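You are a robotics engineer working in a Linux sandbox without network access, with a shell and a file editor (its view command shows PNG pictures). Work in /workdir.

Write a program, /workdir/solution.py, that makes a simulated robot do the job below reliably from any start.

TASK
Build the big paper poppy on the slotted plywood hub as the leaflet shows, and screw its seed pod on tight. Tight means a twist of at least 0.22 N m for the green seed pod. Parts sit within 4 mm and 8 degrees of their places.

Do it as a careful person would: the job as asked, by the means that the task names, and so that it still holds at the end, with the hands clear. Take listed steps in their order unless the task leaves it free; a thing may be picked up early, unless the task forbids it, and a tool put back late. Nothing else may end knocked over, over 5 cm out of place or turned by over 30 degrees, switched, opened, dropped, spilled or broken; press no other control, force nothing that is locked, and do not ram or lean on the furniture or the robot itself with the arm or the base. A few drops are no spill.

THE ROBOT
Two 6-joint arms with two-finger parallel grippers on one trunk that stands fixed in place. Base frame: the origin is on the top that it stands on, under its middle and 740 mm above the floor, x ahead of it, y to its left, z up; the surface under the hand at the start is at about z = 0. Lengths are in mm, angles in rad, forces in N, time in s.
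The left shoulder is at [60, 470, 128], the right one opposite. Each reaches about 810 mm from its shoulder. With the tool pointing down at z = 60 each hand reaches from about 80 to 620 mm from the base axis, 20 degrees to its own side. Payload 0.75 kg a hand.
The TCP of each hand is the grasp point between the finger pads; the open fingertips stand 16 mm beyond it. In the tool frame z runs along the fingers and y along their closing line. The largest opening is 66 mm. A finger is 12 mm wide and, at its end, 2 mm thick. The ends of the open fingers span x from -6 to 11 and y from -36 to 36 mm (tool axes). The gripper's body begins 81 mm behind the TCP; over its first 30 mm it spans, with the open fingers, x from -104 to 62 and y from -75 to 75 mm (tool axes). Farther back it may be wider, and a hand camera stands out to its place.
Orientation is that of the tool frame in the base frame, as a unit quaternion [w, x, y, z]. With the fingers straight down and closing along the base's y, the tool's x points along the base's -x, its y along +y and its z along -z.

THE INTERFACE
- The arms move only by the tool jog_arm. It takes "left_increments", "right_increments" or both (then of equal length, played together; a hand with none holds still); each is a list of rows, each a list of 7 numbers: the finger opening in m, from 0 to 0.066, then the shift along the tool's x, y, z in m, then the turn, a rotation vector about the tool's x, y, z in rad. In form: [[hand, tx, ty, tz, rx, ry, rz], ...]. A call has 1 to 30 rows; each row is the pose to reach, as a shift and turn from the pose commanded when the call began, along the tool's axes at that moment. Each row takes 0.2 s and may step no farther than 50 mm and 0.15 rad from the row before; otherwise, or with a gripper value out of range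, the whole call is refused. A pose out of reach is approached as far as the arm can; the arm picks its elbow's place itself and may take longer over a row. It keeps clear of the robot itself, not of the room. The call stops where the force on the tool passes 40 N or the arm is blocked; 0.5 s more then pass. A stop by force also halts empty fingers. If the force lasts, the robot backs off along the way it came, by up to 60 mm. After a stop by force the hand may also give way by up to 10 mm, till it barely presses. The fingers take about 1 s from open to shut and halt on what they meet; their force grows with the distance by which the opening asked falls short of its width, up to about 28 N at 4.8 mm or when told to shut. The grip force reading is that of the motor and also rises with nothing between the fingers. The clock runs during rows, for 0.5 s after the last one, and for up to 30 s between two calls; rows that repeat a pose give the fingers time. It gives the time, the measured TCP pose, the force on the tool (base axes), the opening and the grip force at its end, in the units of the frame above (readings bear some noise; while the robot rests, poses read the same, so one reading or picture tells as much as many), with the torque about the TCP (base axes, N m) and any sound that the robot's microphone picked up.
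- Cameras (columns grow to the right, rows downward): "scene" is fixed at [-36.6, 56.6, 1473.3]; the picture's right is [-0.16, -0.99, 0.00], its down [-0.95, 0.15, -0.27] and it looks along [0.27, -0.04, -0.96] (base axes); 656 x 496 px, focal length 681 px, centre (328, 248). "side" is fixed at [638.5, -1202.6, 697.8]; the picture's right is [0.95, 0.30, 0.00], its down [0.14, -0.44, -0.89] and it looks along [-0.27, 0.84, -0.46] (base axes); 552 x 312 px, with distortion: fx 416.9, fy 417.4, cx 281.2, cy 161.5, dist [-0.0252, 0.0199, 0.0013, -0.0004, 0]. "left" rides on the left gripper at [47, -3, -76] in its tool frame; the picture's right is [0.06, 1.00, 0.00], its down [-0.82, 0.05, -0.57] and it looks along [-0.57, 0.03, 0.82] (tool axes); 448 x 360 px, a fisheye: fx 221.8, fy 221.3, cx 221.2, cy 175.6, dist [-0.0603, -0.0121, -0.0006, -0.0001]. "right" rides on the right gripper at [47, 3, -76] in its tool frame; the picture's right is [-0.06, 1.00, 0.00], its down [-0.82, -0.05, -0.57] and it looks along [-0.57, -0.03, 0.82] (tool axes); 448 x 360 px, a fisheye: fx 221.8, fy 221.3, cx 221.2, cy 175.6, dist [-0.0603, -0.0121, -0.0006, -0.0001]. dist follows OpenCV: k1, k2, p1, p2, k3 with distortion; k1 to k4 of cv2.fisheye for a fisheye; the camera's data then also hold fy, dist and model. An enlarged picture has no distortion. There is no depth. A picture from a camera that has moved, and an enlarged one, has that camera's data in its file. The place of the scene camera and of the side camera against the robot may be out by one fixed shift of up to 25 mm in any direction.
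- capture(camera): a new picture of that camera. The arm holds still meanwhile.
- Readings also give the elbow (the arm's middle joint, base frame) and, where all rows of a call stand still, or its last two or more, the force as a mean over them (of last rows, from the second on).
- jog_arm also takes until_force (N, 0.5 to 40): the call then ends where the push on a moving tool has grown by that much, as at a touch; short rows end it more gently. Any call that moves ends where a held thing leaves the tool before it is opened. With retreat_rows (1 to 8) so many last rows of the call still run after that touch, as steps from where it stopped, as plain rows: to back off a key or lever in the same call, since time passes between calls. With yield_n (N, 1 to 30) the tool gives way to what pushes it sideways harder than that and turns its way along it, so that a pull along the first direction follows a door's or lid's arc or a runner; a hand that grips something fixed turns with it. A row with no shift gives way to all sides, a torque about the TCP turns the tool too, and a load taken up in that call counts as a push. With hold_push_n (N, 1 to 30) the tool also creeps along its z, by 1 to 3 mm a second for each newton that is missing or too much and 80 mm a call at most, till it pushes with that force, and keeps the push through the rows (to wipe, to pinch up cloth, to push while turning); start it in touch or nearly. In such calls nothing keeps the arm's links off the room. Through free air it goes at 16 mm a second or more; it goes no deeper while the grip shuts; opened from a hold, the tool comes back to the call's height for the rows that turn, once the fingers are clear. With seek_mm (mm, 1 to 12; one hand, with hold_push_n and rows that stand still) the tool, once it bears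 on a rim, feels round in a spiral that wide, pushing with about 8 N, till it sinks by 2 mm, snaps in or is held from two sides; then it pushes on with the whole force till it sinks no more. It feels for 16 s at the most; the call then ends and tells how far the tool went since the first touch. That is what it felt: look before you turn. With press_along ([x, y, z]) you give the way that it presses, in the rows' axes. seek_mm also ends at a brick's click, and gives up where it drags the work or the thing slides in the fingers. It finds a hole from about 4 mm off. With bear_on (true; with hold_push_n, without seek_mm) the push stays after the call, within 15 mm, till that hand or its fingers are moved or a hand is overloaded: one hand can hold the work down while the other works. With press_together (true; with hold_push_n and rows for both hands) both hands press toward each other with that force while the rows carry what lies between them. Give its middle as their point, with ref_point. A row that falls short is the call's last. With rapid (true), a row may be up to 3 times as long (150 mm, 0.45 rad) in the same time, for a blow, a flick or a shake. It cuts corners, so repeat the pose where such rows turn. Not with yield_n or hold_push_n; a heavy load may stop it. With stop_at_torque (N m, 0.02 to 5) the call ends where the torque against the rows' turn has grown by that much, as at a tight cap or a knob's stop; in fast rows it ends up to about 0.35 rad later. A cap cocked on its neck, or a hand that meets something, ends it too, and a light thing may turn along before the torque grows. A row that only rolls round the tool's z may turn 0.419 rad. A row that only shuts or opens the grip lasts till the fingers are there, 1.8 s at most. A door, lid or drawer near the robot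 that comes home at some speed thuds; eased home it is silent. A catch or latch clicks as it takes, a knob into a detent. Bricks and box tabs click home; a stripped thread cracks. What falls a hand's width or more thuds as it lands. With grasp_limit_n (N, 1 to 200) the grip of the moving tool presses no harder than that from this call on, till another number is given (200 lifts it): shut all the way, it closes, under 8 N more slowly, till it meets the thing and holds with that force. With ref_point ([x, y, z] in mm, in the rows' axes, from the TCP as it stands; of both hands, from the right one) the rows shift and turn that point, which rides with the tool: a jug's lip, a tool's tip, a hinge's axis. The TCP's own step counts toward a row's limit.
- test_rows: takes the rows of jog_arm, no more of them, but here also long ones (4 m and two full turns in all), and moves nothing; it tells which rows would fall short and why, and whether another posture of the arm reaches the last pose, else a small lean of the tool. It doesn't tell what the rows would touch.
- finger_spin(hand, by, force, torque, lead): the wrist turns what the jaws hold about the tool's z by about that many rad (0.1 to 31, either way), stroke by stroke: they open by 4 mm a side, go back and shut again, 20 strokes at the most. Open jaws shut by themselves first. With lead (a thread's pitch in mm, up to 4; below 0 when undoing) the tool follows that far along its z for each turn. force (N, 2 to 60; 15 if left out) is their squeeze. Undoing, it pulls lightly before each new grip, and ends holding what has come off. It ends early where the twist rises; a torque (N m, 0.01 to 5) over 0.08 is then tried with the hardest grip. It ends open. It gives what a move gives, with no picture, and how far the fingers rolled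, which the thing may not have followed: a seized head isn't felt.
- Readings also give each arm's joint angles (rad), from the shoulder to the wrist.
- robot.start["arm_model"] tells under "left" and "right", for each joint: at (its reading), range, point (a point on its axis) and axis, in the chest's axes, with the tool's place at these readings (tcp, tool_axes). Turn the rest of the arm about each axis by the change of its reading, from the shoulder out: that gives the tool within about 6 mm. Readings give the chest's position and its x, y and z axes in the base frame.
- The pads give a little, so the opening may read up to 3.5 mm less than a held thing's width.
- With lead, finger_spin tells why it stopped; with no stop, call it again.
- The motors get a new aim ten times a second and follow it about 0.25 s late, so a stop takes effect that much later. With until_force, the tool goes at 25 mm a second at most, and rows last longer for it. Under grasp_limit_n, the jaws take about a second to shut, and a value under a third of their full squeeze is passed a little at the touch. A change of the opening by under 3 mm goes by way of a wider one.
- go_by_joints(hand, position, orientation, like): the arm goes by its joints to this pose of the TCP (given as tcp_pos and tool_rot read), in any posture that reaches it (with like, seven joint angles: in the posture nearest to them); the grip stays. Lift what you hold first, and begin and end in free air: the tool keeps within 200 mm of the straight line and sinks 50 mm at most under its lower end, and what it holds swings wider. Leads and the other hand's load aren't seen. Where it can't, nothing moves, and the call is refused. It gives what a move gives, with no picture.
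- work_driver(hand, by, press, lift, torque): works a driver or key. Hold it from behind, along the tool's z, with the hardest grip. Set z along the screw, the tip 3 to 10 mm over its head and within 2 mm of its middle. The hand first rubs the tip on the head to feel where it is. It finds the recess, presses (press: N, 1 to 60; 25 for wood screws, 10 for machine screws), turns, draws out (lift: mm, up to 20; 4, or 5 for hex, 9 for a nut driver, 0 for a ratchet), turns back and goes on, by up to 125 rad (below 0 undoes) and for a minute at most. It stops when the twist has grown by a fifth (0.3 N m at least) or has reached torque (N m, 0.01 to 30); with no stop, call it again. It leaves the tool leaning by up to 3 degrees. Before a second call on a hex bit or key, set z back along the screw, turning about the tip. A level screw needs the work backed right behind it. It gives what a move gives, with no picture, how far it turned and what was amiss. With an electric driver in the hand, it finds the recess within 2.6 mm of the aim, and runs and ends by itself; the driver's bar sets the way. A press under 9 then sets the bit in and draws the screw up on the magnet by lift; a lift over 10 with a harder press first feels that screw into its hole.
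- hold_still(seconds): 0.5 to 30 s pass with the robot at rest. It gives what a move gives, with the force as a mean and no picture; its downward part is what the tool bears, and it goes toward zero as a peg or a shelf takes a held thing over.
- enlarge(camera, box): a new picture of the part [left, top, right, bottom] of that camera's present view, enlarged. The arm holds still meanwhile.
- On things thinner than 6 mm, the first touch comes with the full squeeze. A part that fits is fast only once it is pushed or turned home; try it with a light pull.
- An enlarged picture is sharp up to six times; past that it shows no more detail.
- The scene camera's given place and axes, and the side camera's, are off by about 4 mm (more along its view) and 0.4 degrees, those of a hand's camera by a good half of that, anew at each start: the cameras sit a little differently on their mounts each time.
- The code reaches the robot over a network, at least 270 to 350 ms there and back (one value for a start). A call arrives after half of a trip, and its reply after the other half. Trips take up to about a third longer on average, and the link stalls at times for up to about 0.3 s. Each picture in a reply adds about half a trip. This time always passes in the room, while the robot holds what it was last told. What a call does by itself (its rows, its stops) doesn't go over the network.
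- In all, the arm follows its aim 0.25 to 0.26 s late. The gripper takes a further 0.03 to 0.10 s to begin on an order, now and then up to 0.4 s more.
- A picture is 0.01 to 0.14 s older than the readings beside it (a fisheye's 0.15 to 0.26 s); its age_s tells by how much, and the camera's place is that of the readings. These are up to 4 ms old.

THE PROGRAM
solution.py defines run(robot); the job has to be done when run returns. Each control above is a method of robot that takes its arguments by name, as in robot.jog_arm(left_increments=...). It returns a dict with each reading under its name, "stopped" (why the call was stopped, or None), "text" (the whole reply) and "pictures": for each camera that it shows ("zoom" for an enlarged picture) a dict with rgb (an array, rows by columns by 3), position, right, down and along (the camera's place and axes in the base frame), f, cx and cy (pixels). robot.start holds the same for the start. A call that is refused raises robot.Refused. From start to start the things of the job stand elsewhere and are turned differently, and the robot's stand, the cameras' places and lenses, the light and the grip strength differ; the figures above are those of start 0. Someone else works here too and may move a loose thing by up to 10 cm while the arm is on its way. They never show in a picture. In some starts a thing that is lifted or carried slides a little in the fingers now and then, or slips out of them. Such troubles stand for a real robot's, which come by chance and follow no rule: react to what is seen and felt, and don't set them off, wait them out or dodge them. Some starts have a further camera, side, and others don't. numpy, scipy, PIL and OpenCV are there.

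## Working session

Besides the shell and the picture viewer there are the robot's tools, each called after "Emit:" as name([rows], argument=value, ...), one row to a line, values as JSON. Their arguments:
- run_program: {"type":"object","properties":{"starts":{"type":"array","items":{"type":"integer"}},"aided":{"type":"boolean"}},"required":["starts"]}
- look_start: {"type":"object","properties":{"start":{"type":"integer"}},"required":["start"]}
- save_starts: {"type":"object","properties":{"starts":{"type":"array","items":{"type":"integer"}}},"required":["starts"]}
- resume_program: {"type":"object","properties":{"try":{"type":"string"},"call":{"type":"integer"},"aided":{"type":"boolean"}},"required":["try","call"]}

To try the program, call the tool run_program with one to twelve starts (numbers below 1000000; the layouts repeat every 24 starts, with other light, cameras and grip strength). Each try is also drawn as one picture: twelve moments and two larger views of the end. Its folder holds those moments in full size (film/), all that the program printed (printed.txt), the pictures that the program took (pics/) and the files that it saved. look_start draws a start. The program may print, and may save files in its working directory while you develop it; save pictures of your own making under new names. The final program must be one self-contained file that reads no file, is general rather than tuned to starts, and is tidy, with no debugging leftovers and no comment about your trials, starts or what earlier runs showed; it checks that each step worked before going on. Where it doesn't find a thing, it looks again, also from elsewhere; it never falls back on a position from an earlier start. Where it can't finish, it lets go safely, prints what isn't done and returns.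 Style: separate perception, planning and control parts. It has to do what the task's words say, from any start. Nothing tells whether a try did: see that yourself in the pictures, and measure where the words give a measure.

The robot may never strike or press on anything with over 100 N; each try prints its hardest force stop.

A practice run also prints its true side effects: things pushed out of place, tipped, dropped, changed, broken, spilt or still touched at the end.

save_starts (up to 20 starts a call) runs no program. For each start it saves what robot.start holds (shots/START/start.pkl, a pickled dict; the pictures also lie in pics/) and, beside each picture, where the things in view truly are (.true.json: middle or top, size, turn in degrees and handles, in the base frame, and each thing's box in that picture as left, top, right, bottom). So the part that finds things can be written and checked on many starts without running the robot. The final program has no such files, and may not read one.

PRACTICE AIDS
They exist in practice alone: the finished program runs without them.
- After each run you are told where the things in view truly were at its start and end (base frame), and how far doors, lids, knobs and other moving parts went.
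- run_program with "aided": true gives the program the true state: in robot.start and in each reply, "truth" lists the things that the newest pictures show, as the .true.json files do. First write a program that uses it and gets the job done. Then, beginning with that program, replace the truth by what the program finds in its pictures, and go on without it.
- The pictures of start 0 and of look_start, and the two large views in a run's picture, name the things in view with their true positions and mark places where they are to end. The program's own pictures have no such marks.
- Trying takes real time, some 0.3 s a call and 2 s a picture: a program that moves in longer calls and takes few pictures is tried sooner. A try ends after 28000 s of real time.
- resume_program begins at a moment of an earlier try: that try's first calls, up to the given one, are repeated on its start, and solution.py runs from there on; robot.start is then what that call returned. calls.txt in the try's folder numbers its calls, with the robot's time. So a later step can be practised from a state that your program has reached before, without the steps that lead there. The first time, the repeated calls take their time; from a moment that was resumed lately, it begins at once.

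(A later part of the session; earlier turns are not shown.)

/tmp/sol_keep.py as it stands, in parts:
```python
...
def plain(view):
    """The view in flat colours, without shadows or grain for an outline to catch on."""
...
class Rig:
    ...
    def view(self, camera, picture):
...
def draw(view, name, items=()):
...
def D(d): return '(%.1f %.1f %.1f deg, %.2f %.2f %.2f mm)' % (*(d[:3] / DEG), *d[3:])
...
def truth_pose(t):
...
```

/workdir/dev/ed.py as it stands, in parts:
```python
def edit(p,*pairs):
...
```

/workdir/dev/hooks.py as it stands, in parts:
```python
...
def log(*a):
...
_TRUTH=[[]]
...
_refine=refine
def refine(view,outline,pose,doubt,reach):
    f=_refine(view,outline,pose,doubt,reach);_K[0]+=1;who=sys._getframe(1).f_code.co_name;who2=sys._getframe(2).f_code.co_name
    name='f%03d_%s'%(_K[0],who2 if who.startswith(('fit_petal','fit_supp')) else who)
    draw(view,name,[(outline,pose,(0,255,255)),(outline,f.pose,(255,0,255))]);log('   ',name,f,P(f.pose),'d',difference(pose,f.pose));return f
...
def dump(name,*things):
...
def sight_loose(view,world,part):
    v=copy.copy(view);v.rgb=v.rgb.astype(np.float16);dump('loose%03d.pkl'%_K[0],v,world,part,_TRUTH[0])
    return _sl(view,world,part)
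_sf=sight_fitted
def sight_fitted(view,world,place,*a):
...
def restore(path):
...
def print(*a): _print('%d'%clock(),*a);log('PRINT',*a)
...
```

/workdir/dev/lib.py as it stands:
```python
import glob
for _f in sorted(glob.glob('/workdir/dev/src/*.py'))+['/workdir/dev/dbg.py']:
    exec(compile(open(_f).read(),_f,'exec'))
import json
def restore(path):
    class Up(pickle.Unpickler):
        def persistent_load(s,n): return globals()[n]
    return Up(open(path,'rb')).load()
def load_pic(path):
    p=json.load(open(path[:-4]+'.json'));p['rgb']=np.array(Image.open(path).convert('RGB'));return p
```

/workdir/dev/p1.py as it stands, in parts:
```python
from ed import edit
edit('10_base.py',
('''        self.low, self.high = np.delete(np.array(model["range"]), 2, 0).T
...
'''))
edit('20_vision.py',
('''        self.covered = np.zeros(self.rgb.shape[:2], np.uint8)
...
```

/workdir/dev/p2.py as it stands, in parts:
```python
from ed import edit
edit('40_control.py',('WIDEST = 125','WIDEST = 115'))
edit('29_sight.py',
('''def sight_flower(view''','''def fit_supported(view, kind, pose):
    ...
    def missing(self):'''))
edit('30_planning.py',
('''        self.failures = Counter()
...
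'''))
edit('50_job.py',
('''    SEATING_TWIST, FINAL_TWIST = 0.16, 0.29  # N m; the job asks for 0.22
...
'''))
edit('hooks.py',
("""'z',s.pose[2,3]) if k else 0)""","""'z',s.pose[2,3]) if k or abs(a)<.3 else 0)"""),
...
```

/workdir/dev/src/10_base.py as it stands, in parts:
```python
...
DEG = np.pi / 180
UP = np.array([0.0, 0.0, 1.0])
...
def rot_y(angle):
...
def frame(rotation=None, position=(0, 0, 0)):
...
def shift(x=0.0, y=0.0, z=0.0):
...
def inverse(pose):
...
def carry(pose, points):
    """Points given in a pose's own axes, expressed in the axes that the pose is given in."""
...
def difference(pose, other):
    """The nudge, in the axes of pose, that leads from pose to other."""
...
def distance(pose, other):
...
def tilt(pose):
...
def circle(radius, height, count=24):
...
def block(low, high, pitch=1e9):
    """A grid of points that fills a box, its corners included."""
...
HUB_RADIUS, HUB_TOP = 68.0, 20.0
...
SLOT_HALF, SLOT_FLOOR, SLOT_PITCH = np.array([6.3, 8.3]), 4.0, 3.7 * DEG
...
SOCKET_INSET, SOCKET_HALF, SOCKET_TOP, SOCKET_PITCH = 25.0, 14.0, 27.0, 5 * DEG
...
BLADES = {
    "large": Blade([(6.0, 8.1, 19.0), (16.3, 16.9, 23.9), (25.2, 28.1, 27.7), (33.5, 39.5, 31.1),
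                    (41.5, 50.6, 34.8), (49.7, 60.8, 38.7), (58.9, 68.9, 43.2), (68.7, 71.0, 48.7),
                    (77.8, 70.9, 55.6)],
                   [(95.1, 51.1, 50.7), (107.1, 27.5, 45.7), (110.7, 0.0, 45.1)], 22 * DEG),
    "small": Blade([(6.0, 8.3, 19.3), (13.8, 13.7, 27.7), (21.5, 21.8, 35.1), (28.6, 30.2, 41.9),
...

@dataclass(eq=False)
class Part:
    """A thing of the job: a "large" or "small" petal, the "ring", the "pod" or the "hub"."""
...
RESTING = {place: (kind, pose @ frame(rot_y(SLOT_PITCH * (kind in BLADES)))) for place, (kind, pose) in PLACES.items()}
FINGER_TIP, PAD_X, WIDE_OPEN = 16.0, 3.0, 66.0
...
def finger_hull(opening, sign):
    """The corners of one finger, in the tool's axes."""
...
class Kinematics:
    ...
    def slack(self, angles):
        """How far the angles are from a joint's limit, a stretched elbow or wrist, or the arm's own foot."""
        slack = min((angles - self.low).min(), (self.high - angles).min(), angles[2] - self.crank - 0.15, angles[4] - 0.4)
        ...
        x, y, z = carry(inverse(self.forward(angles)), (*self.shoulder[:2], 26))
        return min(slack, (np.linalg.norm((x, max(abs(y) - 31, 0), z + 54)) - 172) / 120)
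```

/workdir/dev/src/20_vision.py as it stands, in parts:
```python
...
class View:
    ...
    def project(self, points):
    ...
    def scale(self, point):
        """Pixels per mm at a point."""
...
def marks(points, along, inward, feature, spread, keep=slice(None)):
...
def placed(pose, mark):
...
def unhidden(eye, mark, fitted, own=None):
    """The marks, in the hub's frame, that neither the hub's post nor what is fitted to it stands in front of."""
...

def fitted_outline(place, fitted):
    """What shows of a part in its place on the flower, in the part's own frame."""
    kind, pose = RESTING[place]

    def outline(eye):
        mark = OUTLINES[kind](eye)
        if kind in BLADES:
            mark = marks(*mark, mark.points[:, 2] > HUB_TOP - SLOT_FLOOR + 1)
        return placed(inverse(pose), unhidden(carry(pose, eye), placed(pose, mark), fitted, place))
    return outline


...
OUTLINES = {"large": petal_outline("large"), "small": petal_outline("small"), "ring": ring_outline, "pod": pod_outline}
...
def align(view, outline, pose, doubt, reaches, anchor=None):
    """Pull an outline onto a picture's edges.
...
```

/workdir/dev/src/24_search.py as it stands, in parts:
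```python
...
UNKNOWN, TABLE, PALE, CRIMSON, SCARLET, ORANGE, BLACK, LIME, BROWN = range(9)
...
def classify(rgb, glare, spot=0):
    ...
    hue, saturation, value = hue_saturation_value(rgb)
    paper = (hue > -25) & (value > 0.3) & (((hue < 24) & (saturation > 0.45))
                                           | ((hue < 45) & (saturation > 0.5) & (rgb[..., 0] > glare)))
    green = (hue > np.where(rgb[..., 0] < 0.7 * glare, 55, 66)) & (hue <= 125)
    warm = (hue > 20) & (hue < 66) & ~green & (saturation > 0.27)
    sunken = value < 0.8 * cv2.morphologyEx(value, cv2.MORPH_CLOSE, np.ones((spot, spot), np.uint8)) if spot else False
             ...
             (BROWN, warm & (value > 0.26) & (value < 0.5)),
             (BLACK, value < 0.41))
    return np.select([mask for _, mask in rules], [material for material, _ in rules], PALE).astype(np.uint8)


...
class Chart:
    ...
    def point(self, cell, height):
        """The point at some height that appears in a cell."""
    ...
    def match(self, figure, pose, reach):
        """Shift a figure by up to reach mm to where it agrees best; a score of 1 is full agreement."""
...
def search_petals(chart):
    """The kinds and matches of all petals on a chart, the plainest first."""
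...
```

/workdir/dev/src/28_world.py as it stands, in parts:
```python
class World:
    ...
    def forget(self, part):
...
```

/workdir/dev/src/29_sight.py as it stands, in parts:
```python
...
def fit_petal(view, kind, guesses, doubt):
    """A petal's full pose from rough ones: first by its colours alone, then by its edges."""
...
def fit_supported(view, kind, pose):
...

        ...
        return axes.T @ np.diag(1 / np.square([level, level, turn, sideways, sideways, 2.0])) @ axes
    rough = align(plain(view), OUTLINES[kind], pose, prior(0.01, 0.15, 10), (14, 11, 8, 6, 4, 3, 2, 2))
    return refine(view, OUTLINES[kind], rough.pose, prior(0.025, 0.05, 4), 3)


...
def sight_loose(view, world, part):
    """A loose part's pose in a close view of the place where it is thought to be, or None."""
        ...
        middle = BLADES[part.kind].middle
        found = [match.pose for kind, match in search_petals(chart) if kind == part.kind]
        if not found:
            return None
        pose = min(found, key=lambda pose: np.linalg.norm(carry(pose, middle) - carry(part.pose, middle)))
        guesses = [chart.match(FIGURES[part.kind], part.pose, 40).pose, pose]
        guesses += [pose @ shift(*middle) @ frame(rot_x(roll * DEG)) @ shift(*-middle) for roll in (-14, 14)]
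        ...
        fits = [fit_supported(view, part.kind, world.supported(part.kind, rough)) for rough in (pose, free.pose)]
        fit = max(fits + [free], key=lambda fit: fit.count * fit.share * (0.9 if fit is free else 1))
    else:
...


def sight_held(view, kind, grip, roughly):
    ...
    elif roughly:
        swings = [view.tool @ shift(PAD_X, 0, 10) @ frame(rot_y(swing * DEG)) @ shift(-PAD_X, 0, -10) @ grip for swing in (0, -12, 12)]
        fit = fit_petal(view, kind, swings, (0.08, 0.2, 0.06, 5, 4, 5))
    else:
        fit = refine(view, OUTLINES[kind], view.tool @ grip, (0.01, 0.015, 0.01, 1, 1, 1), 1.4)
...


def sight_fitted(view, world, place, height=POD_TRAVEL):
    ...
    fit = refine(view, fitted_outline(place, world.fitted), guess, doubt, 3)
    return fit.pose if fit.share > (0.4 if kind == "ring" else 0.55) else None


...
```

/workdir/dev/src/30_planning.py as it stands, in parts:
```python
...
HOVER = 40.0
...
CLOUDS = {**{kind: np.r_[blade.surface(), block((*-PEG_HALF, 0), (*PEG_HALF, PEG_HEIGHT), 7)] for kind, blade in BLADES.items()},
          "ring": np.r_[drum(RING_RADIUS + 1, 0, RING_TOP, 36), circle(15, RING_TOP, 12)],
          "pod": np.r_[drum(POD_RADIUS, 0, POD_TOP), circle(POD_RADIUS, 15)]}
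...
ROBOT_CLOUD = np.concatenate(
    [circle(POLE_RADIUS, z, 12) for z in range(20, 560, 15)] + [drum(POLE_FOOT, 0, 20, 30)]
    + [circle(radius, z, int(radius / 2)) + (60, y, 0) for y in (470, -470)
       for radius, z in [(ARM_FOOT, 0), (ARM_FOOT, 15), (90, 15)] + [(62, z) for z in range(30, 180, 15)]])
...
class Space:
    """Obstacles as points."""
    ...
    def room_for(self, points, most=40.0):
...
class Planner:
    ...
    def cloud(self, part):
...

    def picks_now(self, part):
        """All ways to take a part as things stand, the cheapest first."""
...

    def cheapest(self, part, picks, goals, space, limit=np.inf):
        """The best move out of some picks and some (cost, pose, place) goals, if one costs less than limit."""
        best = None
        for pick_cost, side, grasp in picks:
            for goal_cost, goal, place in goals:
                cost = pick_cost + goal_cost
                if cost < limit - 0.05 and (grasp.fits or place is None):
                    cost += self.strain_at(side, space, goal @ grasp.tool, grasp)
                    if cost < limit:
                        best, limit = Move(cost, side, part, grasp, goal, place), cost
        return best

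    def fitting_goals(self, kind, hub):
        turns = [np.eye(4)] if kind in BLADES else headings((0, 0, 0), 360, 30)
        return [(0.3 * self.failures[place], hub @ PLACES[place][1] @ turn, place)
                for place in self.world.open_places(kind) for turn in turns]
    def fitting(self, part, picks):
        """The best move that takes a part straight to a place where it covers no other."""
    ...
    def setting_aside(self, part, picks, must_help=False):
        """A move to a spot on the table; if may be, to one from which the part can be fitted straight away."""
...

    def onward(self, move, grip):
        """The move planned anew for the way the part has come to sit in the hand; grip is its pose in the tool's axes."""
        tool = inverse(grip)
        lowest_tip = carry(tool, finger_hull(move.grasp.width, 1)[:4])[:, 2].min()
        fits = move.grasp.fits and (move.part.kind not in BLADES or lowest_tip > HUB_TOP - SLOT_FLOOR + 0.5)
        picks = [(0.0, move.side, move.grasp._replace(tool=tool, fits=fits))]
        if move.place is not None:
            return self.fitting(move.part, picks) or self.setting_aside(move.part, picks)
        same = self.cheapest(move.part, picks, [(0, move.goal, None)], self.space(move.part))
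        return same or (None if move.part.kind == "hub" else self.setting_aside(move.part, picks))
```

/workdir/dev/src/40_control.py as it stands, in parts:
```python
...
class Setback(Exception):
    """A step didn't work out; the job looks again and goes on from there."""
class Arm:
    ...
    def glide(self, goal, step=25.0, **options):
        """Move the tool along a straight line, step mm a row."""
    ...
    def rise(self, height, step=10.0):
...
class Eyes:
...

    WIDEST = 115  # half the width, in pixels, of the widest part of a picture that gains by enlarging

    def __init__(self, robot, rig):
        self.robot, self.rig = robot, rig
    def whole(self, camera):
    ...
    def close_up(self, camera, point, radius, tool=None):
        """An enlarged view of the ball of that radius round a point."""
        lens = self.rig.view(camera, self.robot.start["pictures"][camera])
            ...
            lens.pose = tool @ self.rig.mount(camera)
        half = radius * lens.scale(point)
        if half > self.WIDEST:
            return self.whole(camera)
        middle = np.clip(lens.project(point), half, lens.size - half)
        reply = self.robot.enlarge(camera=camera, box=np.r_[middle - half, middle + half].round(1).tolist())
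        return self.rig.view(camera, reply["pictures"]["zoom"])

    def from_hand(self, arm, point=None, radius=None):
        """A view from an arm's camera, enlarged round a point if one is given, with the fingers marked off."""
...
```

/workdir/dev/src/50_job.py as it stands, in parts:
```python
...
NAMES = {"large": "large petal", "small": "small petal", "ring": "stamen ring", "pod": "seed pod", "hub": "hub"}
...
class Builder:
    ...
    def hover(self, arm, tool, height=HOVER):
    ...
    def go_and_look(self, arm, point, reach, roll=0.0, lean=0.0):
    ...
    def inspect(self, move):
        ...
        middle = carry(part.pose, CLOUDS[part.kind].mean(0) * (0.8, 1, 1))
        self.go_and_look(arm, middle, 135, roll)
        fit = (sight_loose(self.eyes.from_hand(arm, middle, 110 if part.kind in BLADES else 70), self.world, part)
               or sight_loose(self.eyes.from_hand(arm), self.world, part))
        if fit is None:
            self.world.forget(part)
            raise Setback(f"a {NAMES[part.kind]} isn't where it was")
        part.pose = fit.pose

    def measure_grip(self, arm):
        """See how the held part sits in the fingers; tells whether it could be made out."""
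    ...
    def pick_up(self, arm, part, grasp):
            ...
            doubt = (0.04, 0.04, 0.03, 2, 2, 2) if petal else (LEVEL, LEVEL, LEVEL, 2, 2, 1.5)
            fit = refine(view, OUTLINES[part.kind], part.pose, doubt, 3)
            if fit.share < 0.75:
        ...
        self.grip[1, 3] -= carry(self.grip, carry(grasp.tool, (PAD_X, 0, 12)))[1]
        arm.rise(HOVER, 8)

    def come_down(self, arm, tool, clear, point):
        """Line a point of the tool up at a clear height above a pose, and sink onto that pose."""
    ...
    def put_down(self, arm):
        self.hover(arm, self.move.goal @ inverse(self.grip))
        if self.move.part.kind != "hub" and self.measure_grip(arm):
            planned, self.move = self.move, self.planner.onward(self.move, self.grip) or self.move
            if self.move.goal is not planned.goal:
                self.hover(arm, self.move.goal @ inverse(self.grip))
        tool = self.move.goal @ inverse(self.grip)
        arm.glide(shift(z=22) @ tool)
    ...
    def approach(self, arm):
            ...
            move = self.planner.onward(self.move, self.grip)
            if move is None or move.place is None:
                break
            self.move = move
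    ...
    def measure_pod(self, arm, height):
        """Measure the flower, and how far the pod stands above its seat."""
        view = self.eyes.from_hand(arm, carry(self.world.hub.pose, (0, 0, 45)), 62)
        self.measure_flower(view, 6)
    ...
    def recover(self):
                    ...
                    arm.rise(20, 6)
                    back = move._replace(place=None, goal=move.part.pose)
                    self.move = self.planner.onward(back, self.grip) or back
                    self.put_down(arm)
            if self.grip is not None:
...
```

View /workdir/v/out.png

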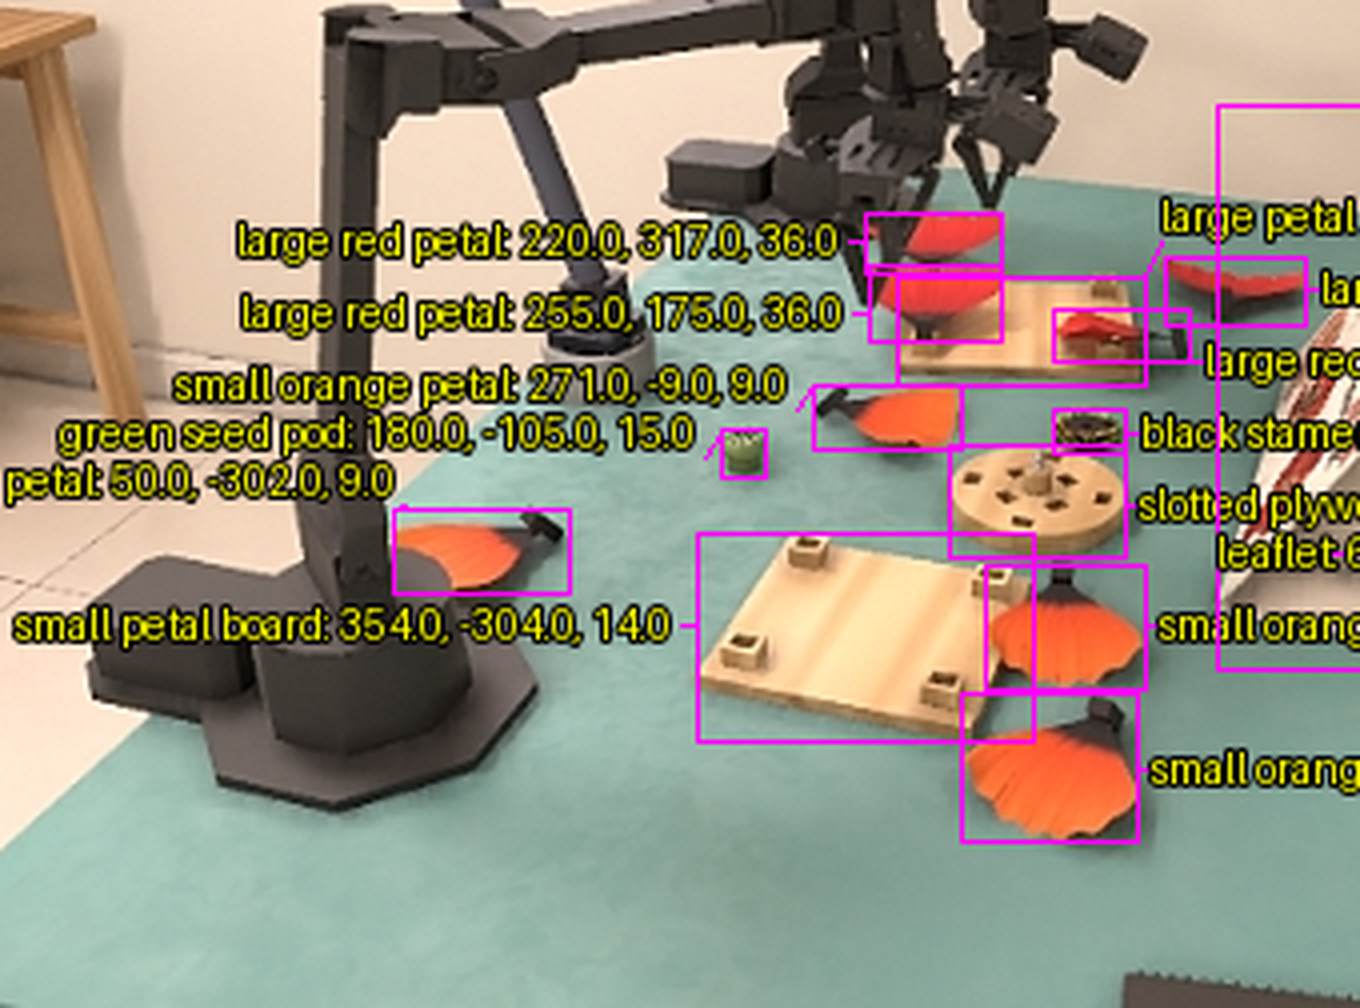

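```bash
cd /workdir/dev; cat > p3.py <<'E'
from ed import edit
edit('10_base.py',('z + 54)) - 172) / 120)','z + 54)) - 187) / 120)'))
edit('40_control.py',
('''    WIDEST = 115  # half the width, in pixels, of the widest part of a picture that gains by enlarging

''','''
'''),
('''        half = radius * lens.scale(point)
        if half > self.WIDEST:
            return self.whole(camera)
        middle = np.clip(lens.project(point), half, lens.size - half)
        reply = self.robot.enlarge(camera=camera, box=np.r_[middle - half, middle + half].round(1).tolist())
        return self.rig.view(camera, reply["pictures"]["zoom"])
''','''        half = radius * lens.scale(point)
        if half < 0.45 * lens.size.min():
            middle = np.clip(lens.project(point), half, lens.size - half)
            zoom = self.robot.enlarge(camera=camera, box=np.r_[middle - half, middle + half].round(1).tolist())["pictures"]["zoom"]
            if zoom["f"] > lens.focal[0]:
                return self.rig.view(camera, zoom)
        return self.whole(camera)
'''),
('"""An enlarged view of the ball of that radius round a point."""','"""A view of the ball of that radius round a point, enlarged if that shows more."""'))
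edit('24_search.py',
('''    paper = (hue > -25) & (value > 0.3) & (((hue < 24) & (saturation > 0.45))
                                           | ((hue < 45) & (saturation > 0.5) & (rgb[..., 0] > glare)))
''','''    paper = (hue > -25) & (value > 0.3) & (((hue < 24) & (saturation > 0.45))
                                           | ((hue < 18) & (saturation > np.interp(hue, (8, 18), (0.22, 0.38))) & (value > 0.6))
                                           | ((hue < 45) & (saturation > 0.5) & (rgb[..., 0] > glare)))
'''),
('''(BLACK, value < 0.41))''','''(BLACK, value < np.where(saturation < 0.2, 0.5, 0.41)))'''))
edit('29_sight.py',
('''        found = [match.pose for kind, match in search_petals(chart) if kind == part.kind]
        if not found:
            return None
        pose = min(found, key=lambda pose: np.linalg.norm(carry(pose, middle) - carry(part.pose, middle)))
''','''        found = [match.pose for kind, match in search_petals(chart) if kind == part.kind] or [part.pose]
        pose = min(found, key=lambda pose: np.linalg.norm(carry(pose, middle) - carry(part.pose, middle)))
'''),
('''        swings = [view.tool @ shift(PAD_X, 0, 10) @ frame(rot_y(swing * DEG)) @ shift(-PAD_X, 0, -10) @ grip for swing in (0, -12, 12)]
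        fit = fit_petal(view, kind, swings, (0.08, 0.2, 0.06, 5, 4, 5))
''','''        pads = carry(inverse(grip), (PAD_X, 0, 10))
        lever = np.block([[np.eye(3), np.zeros((3, 3))], [np.cross(np.eye(3), pads).T, np.eye(3)]])
        prior = lever.T @ np.diag(1 / np.square([0.04, 0.08, 0.04, 2.0, 1.0, 2.0])) @ lever
        fits = [refine(view, OUTLINES[kind], view.tool @ grip @ shift(*pads) @ frame(rot_y(swing * DEG)) @ shift(*-pads), prior, 4)
                for swing in (0, -9, 9, -18, 18, -30, 30, 45)]
        fit = max(fits, key=lambda fit: fit.share + fit.count / 200 + 0.1 * (fit is fits[0]))
'''))
edit('30_planning.py',
('''    def picks_now(self, part):''','''    def way_out(self, part):
        """The sideways shift with which a part is best begun to be lifted, to keep it off its neighbours."""
        others = [carry(other.pose, self.cloud(other)) for other in [self.world.hub] + self.world.loose if other is not part]
        space, points = Space(ROBOT_CLOUD, *others), carry(part.pose, self.cloud(part))
        in_socket = part.kind in BLADES and tilt(part.pose) < 10 * DEG and part.pose[2, 3] < SOCKET_TOP
        return max([np.zeros(3)] + list(circle(9, 0, 8)) * (not in_socket),
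                   key=lambda aside: min(space.room_for(points + aside + height * UP, 9.0) for height in (3, 10, 20)))

    def picks_now(self, part):'''),
('''    def onward(self, move, grip):
        """The move planned anew for the way the part has come to sit in the hand; grip is its pose in the tool's axes."""
        tool = inverse(grip)
        lowest_tip = carry(tool, finger_hull(move.grasp.width, 1)[:4])[:, 2].min()
        fits = move.grasp.fits and (move.part.kind not in BLADES or lowest_tip > HUB_TOP - SLOT_FLOOR + 0.5)
        picks = [(0.0, move.side, move.grasp._replace(tool=tool, fits=fits))]
        if move.place is not None:
            return self.fitting(move.part, picks) or self.setting_aside(move.part, picks)
        same = self.cheapest(move.part, picks, [(0, move.goal, None)], self.space(move.part))
        return same or (None if move.part.kind == "hub" else self.setting_aside(move.part, picks))
''','''    @staticmethod
    def as_held(move, grip):
        """The one pick that stands for how a part has come to sit in the hand; grip is its pose in the tool's axes."""
        tool = inverse(grip)
        lowest_tip = carry(tool, finger_hull(move.grasp.width, 1)[:4])[:, 2].min()
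        fits = move.grasp.fits and (move.part.kind not in BLADES or lowest_tip > HUB_TOP - SLOT_FLOOR + 0.5)
        return [(0.0, move.side, move.grasp._replace(tool=tool, fits=fits))]

    def onward(self, move, grip):
        """The move planned anew for a held part, or None if it can't be made."""
        if move.place is not None:
            return self.fitting(move.part, self.as_held(move, grip))
        return self.cheapest(move.part, self.as_held(move, grip), [(0, move.goal, None)], self.space(move.part))

    def giving_up(self, move, grip):
        """A move that puts a held part down on the table, for a fresh start."""
        aside = move.part.kind != "hub" and self.setting_aside(move.part, self.as_held(move, grip))
        return aside or move._replace(place=None, goal=move.part.pose)
'''))
edit('50_job.py',
('''        arm.rise(HOVER, 8)

    def come_down''','''        aside = self.planner.way_out(part)
        if aside.any():
            arm.glide(shift(*aside + 3 * UP) @ arm.pose, 3)
        arm.rise(HOVER, 8)

    def come_down'''),
('''        if self.move.part.kind != "hub" and self.measure_grip(arm):
            planned, self.move = self.move, self.planner.onward(self.move, self.grip) or self.move
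            if self.move.goal is not planned.goal:
                self.hover(arm, self.move.goal @ inverse(self.grip))
''','''        if self.move.part.kind != "hub" and self.measure_grip(arm) and not self.planner.onward(self.move, self.grip):
            self.move = self.planner.giving_up(self.move, self.grip)
            self.hover(arm, self.move.goal @ inverse(self.grip))
'''),
('''            if move is None or move.place is None:
''','''            if move is None:
'''),
('''                    back = move._replace(place=None, goal=move.part.pose)
                    self.move = self.planner.onward(back, self.grip) or back
''','''                    self.move = self.planner.giving_up(move, self.grip)
'''),
('''(0, 0, 45)), 62)''','''(0, 0, 45)), 54)'''),
('''        self.go_and_look(arm, middle, 135, roll)
        fit = (sight_loose(self.eyes.from_hand(arm, middle, 110 if part.kind in BLADES else 70), self.world, part)
               or sight_loose(self.eyes.from_hand(arm), self.world, part))
        if fit is None:
            self.world.forget(part)
            raise Setback(f"a {NAMES[part.kind]} isn't where it was")
        part.pose = fit.pose
''','''        best = None
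        for reach, turn, radius in ((135, 0.0, 110 if part.kind in BLADES else 70), (190, -1.2, 200), (135, 1.2, 110)):
            self.go_and_look(arm, middle, reach, roll + turn * np.sign(roll))
            fit = sight_loose(self.eyes.from_hand(arm, middle, radius), self.world, part)
            if fit and (best is None or fit.share > best.share):
                best, part.pose = fit, fit.pose
                middle = carry(part.pose, CLOUDS[part.kind].mean(0) * (0.8, 1, 1))
            if best and best.share > 0.75:
                break
        if best is None:
            self.world.forget(part)
            raise Setback(f"a {NAMES[part.kind]} isn't where it was")
'''))
edit('29_sight.py',('''(0.4 if kind == "ring" else 0.55)''','''(0.55 if kind in BLADES else 0.4)'''))
edit('hooks.py',
('''_sf=sight_fitted''','''_sh=sight_held
def sight_held(view,kind,grip,roughly):
    v=copy.copy(view);v.rgb=v.rgb.astype(np.float16);dump('held%03d.pkl'%_K[0],v,kind,grip,roughly,_TRUTH[0])
    _Q[0]=True;r=_sh(view,kind,grip,roughly);_Q[0]=False;_K[0]+=1
    draw(view,'f%03d_held'%_K[0],[(OUTLINES[kind],view.tool@grip,(0,255,255))]+([(OUTLINES[kind],view.tool@r,(255,0,255))] if r is not None else []))
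    log('    f%03d_held'%_K[0],None if r is None else difference(grip,r));return r
_sf=sight_fitted'''),
('''def refine(view,outline,pose,doubt,reach):
''','''_Q=[False]
def refine(view,outline,pose,doubt,reach):
    if _Q[0]: return _refine(view,outline,pose,doubt,reach)
'''),
("dump('loose%03d.pkl'%_K[0]","_K[0]+=1;dump('loose%03d.pkl'%_K[0]"))
E
python3 p3.py; cat > t_loose.py <<'E'
from lib import *
import sys
for f in sorted(sum([glob.glob(f'/workdir/runs/{r}/loose*.pkl') for r in sys.argv[1:]],[])):
    v,w,p,tr=restore(f);v.rgb=v.rgb.astype(np.float32);t0=time.time()
    fit=sight_loose(v,w,p);c=[(truth_pose(t),t) for t in tr if p.kind in t['name'] and 'board' not in t['name']]
    if not c: print(f[-26:],'no truth',fit and fit.share);continue
    q=fit.pose if fit else p.pose
    T,t=min(c,key=lambda x:distance(x[0],q));d=difference(T,q)
    if p.kind not in BLADES: d[:3]=0
    bad=fit is None or fit.share<.8 or np.linalg.norm(d[:3])>4*DEG or np.linalg.norm(d[3:])>8
    print(f[-23:-4],p.kind,'None' if fit is None else 'sh %.2f/%d'%(fit.share,fit.count),D(d),'T tilt',t['tilt'],'%.1fs'%(time.time()-t0)) if bad else print('.',end='')
E
time python3 t_loose.py '026_*'
```

```text
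....026_start0/loose041 large sh 0.90/109 (18.3 -9.3 1.3 deg, 9.28 5.78 -7.11 mm) T tilt 22 0.5s
....026_start0/loose091 small sh 0.86/102 (-2.6 -3.2 -4.4 deg, 0.09 -2.39 -2.50 mm) T tilt 41 0.6s
..........026_start1/loose020 large sh 0.87/103 (-24.6 -16.4 -3.8 deg, 9.03 -11.35 -11.24 mm) T tilt 28 0.5s
..........026_start2/loose032 large sh 0.96/115 (1.5 0.4 0.8 deg, 6.21 7.20 1.00 mm) T tilt 5 0.5s
026_start2/loose036 large sh 0.75/71 (-2.0 -2.0 -0.1 deg, 9.16 6.43 -3.21 mm) T tilt 5 1.1s
026_start2/loose047 large sh 0.80/98 (0.5 -0.9 0.8 deg, 10.37 -2.60 2.36 mm) T tilt 22 0.5s
026_start2/loose058 large sh 0.83/100 (-0.3 -0.6 1.2 deg, -4.44 -11.59 -0.59 mm) T tilt 22 0.5s
.....026_start2/loose126 pod sh 0.95/74 (0.0 0.0 0.0 deg, -7.76 -1.68 -1.68 mm) T tilt 0 0.0s
.......026_start3/loose080 small sh 0.96/113 (-28.8 -9.8 -2.5 deg, 10.60 -21.82 0.06 mm) T tilt 46 0.5s
..026_start3/loose114 small sh 0.80/95 (0.7 -0.3 -0.2 deg, -1.03 3.47 -0.72 mm) T tilt 41 0.5s
.............026_start5/loose030 large sh 0.73/70 (-1.3 0.3 -0.9 deg, 1.58 1.68 -0.09 mm) T tilt 5 1.1s
026_start5/loose045 large sh 0.78/97 (0.3 0.3 -0.2 deg, 1.29 3.47 1.57 mm) T tilt 22 0.5s
..026_start5/loose078 small sh 0.77/94 (3.3 8.7 0.4 deg, -10.88 -0.49 11.87 mm) T tilt 26 0.5s
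...026_start5/loose115 ring sh 0.75/79 (0.0 0.0 0.0 deg, 0.89 3.29 0.76 mm) T tilt 0 0.0s
..026_start6/loose013 large sh 0.98/116 (24.4 -15.3 2.8 deg, 8.47 9.92 -12.34 mm) T tilt 28 0.5s
..026_start6/loose038 large sh 0.75/78 (0.3 -0.3 -0.3 deg, 1.55 1.82 0.44 mm) T tilt 22 0.5s
..026_start6/loose071 small sh 0.78/92 (-3.5 -1.3 -4.2 deg, 1.16 0.93 1.62 mm) T tilt 41 0.5s
026_start6/loose075 small sh 0.68/81 (0.2 0.5 -0.6 deg, 1.45 1.11 2.11 mm) T tilt 41 0.5s
.......026_start7/loose017 large sh 0.68/65 (0.8 1.9 -0.8 deg, 0.36 -2.32 3.95 mm) T tilt 5 1.1s
...........
real	0m46.305s
user	0m44.951s
sys	0m0.676s
```

```bash
cd /workdir/dev; cat > a_l2.py <<'E'
from lib import *
import sys
fs=[]
for i,f in enumerate(sys.argv[1:]):
    v,w,p,tr=restore('/workdir/runs/'+f+'.pkl');v.rgb=v.rgb.astype(np.float32);fit=sight_loose(v,w,p)
    draw(v,'/tmp/l%d'%i,[(OUTLINES[p.kind],fit.pose if fit else p.pose,(255,255,0))]);fs.append('/tmp/l%d.jpg'%i)
os.system('python3 m.py out 3 0.7 '+' '.join(fs))
E
python3 a_l2.py 026_start5/loose078 026_start6/loose071 026_start0/loose091 026_start7/loose017 026_start6/loose075 026_start6/loose038
```

```text
(no output)
```

View /workdir/v/out.png

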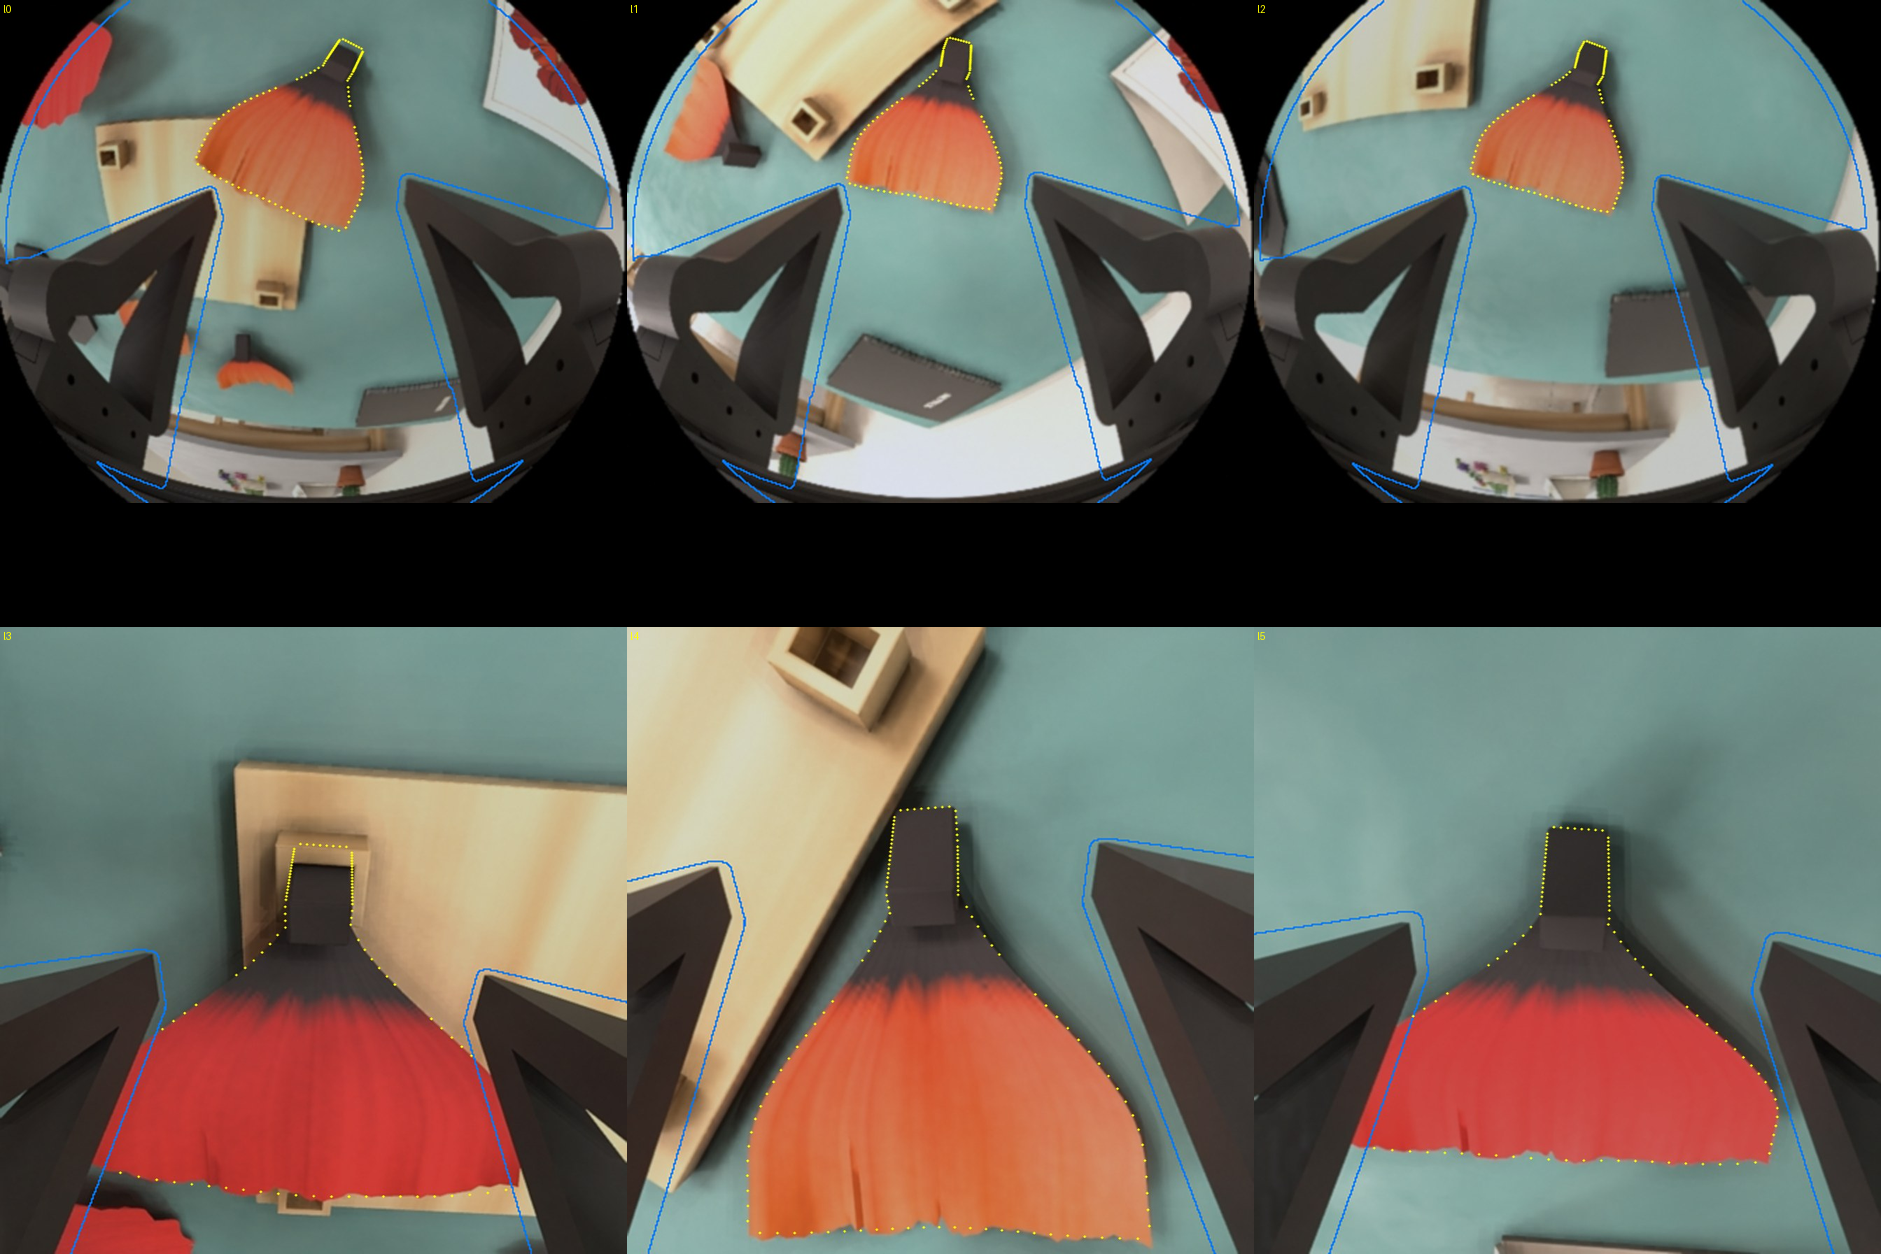

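```bash
cd /workdir/dev; cat > p4.py <<'E'
from ed import edit
edit('20_vision.py',
('''def fitted_outline(place, fitted):
    """What shows of a part in its place on the flower, in the part's own frame."""
    kind, pose = RESTING[place]

    def outline(eye):
        mark = OUTLINES[kind](eye)
        if kind in BLADES:
            mark = marks(*mark, mark.points[:, 2] > HUB_TOP - SLOT_FLOOR + 1)
        return placed(inverse(pose), unhidden(carry(pose, eye), placed(pose, mark), fitted, place))
    return outline
''','''def resting_outline(kind, pose):
    """What shows of a part at rest in some pose: an upright petal has its foot in a socket or a slot."""
    def outline(eye):
        mark = OUTLINES[kind](eye)
        return marks(*mark, mark.points[:, 2] > HUB_TOP - SLOT_FLOOR + 1) if stands(kind, pose) else mark
    return outline


def fitted_outline(place, fitted):
    """What shows of a part in its place on the flower, in the part's own frame."""
    kind, pose = RESTING[place]

    def outline(eye):
        mark = placed(pose, resting_outline(kind, pose)(eye))
        return placed(inverse(pose), unhidden(carry(pose, eye), mark, fitted, place))
    return outline
'''))
edit('10_base.py',
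('''@dataclass(eq=False)
class Part:''','''def stands(kind, pose):
    """Whether this is a petal that stands with its peg in a socket or a slot."""
    return kind in BLADES and tilt(pose) < 9 * DEG and pose[2, 3] < SOCKET_TOP - 8


@dataclass(eq=False)
class Part:'''))
edit('30_planning.py',
('''        in_socket = part.kind in BLADES and tilt(part.pose) < 10 * DEG and part.pose[2, 3] < SOCKET_TOP
''',''),('(not in_socket)','(not stands(part.kind, part.pose))'))
edit('29_sight.py',
('''    rough = align(plain(view), OUTLINES[kind], pose, prior(0.01, 0.15, 10), (14, 11, 8, 6, 4, 3, 2, 2))
    return refine(view, OUTLINES[kind], rough.pose''','''    outline = resting_outline(kind, pose)
    rough = align(plain(view), outline, pose, prior(0.01, 0.15, 10), (14, 11, 8, 6, 4, 3, 2, 2))
    return refine(view, outline, rough.pose'''),
('''key=lambda fit: fit.count * fit.share * (0.9 if fit is free else 1))''','''key=lambda fit: fit.share + fit.count / 400 - 0.04 * (fit is free))'''))
edit('50_job.py',
('''refine(view, OUTLINES[part.kind], part.pose, doubt, 3)''','''refine(view, resting_outline(part.kind, part.pose), part.pose, doubt, 3)'''))
E
python3 p4.py; python3 t_loose.py '026_*' | cut -c1-120; ./build.sh dbg.py hooks.py
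```

```text
....026_start0/loose041 large sh 0.90/109 (18.3 -9.3 1.3 deg, 9.28 5.78 -7.11 mm) T tilt 22 0.4s
....026_start0/loose091 small sh 0.86/102 (-2.6 -3.2 -4.4 deg, 0.09 -2.39 -2.50 mm) T tilt 41 0.4s
..........026_start1/loose020 large sh 0.87/103 (-24.6 -16.4 -3.8 deg, 9.03 -11.35 -11.24 mm) T tilt 28 0.4s
..........026_start2/loose032 large sh 0.96/115 (1.5 0.4 0.8 deg, 6.21 7.20 1.00 mm) T tilt 5 0.4s
026_start2/loose036 large sh 0.89/57 (-0.2 -0.4 0.5 deg, 7.56 7.12 -0.81 mm) T tilt 5 1.0s
026_start2/loose047 large sh 0.80/98 (0.5 -0.9 0.8 deg, 10.37 -2.60 2.36 mm) T tilt 22 0.4s
026_start2/loose058 large sh 0.87/103 (-2.4 -1.5 0.2 deg, -4.12 -11.81 -1.21 mm) T tilt 22 0.4s
.....026_start2/loose126 pod sh 0.95/74 (0.0 0.0 0.0 deg, -7.76 -1.68 -1.68 mm) T tilt 0 0.0s
.......026_start3/loose080 small sh 0.96/113 (-28.8 -9.8 -2.5 deg, 10.60 -21.82 0.06 mm) T tilt 46 0.4s
..026_start3/loose114 small sh 0.80/95 (0.7 -0.3 -0.2 deg, -1.03 3.47 -0.72 mm) T tilt 41 0.4s
..............026_start5/loose045 large sh 0.78/97 (0.3 0.3 -0.2 deg, 1.29 3.47 1.57 mm) T tilt 22 0.4s
..026_start5/loose078 small sh 0.80/99 (3.0 -0.3 0.2 deg, -1.23 -0.26 -0.04 mm) T tilt 26 0.4s
...026_start5/loose115 ring sh 0.75/79 (0.0 0.0 0.0 deg, 0.89 3.29 0.76 mm) T tilt 0 0.0s
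..026_start6/loose013 large sh 0.98/116 (24.4 -15.3 2.8 deg, 8.47 9.92 -12.34 mm) T tilt 28 0.4s
..026_start6/loose038 large sh 0.75/78 (0.3 -0.3 -0.3 deg, 1.55 1.82 0.44 mm) T tilt 22 0.5s
..026_start6/loose071 small sh 0.78/92 (-3.5 -1.3 -4.2 deg, 1.16 0.93 1.62 mm) T tilt 41 0.4s
026_start6/loose075 small sh 0.68/81 (0.2 0.5 -0.6 deg, 1.45 1.11 2.11 mm) T tilt 41 0.4s
...................
2404 ../solution.py
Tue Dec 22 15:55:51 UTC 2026
```

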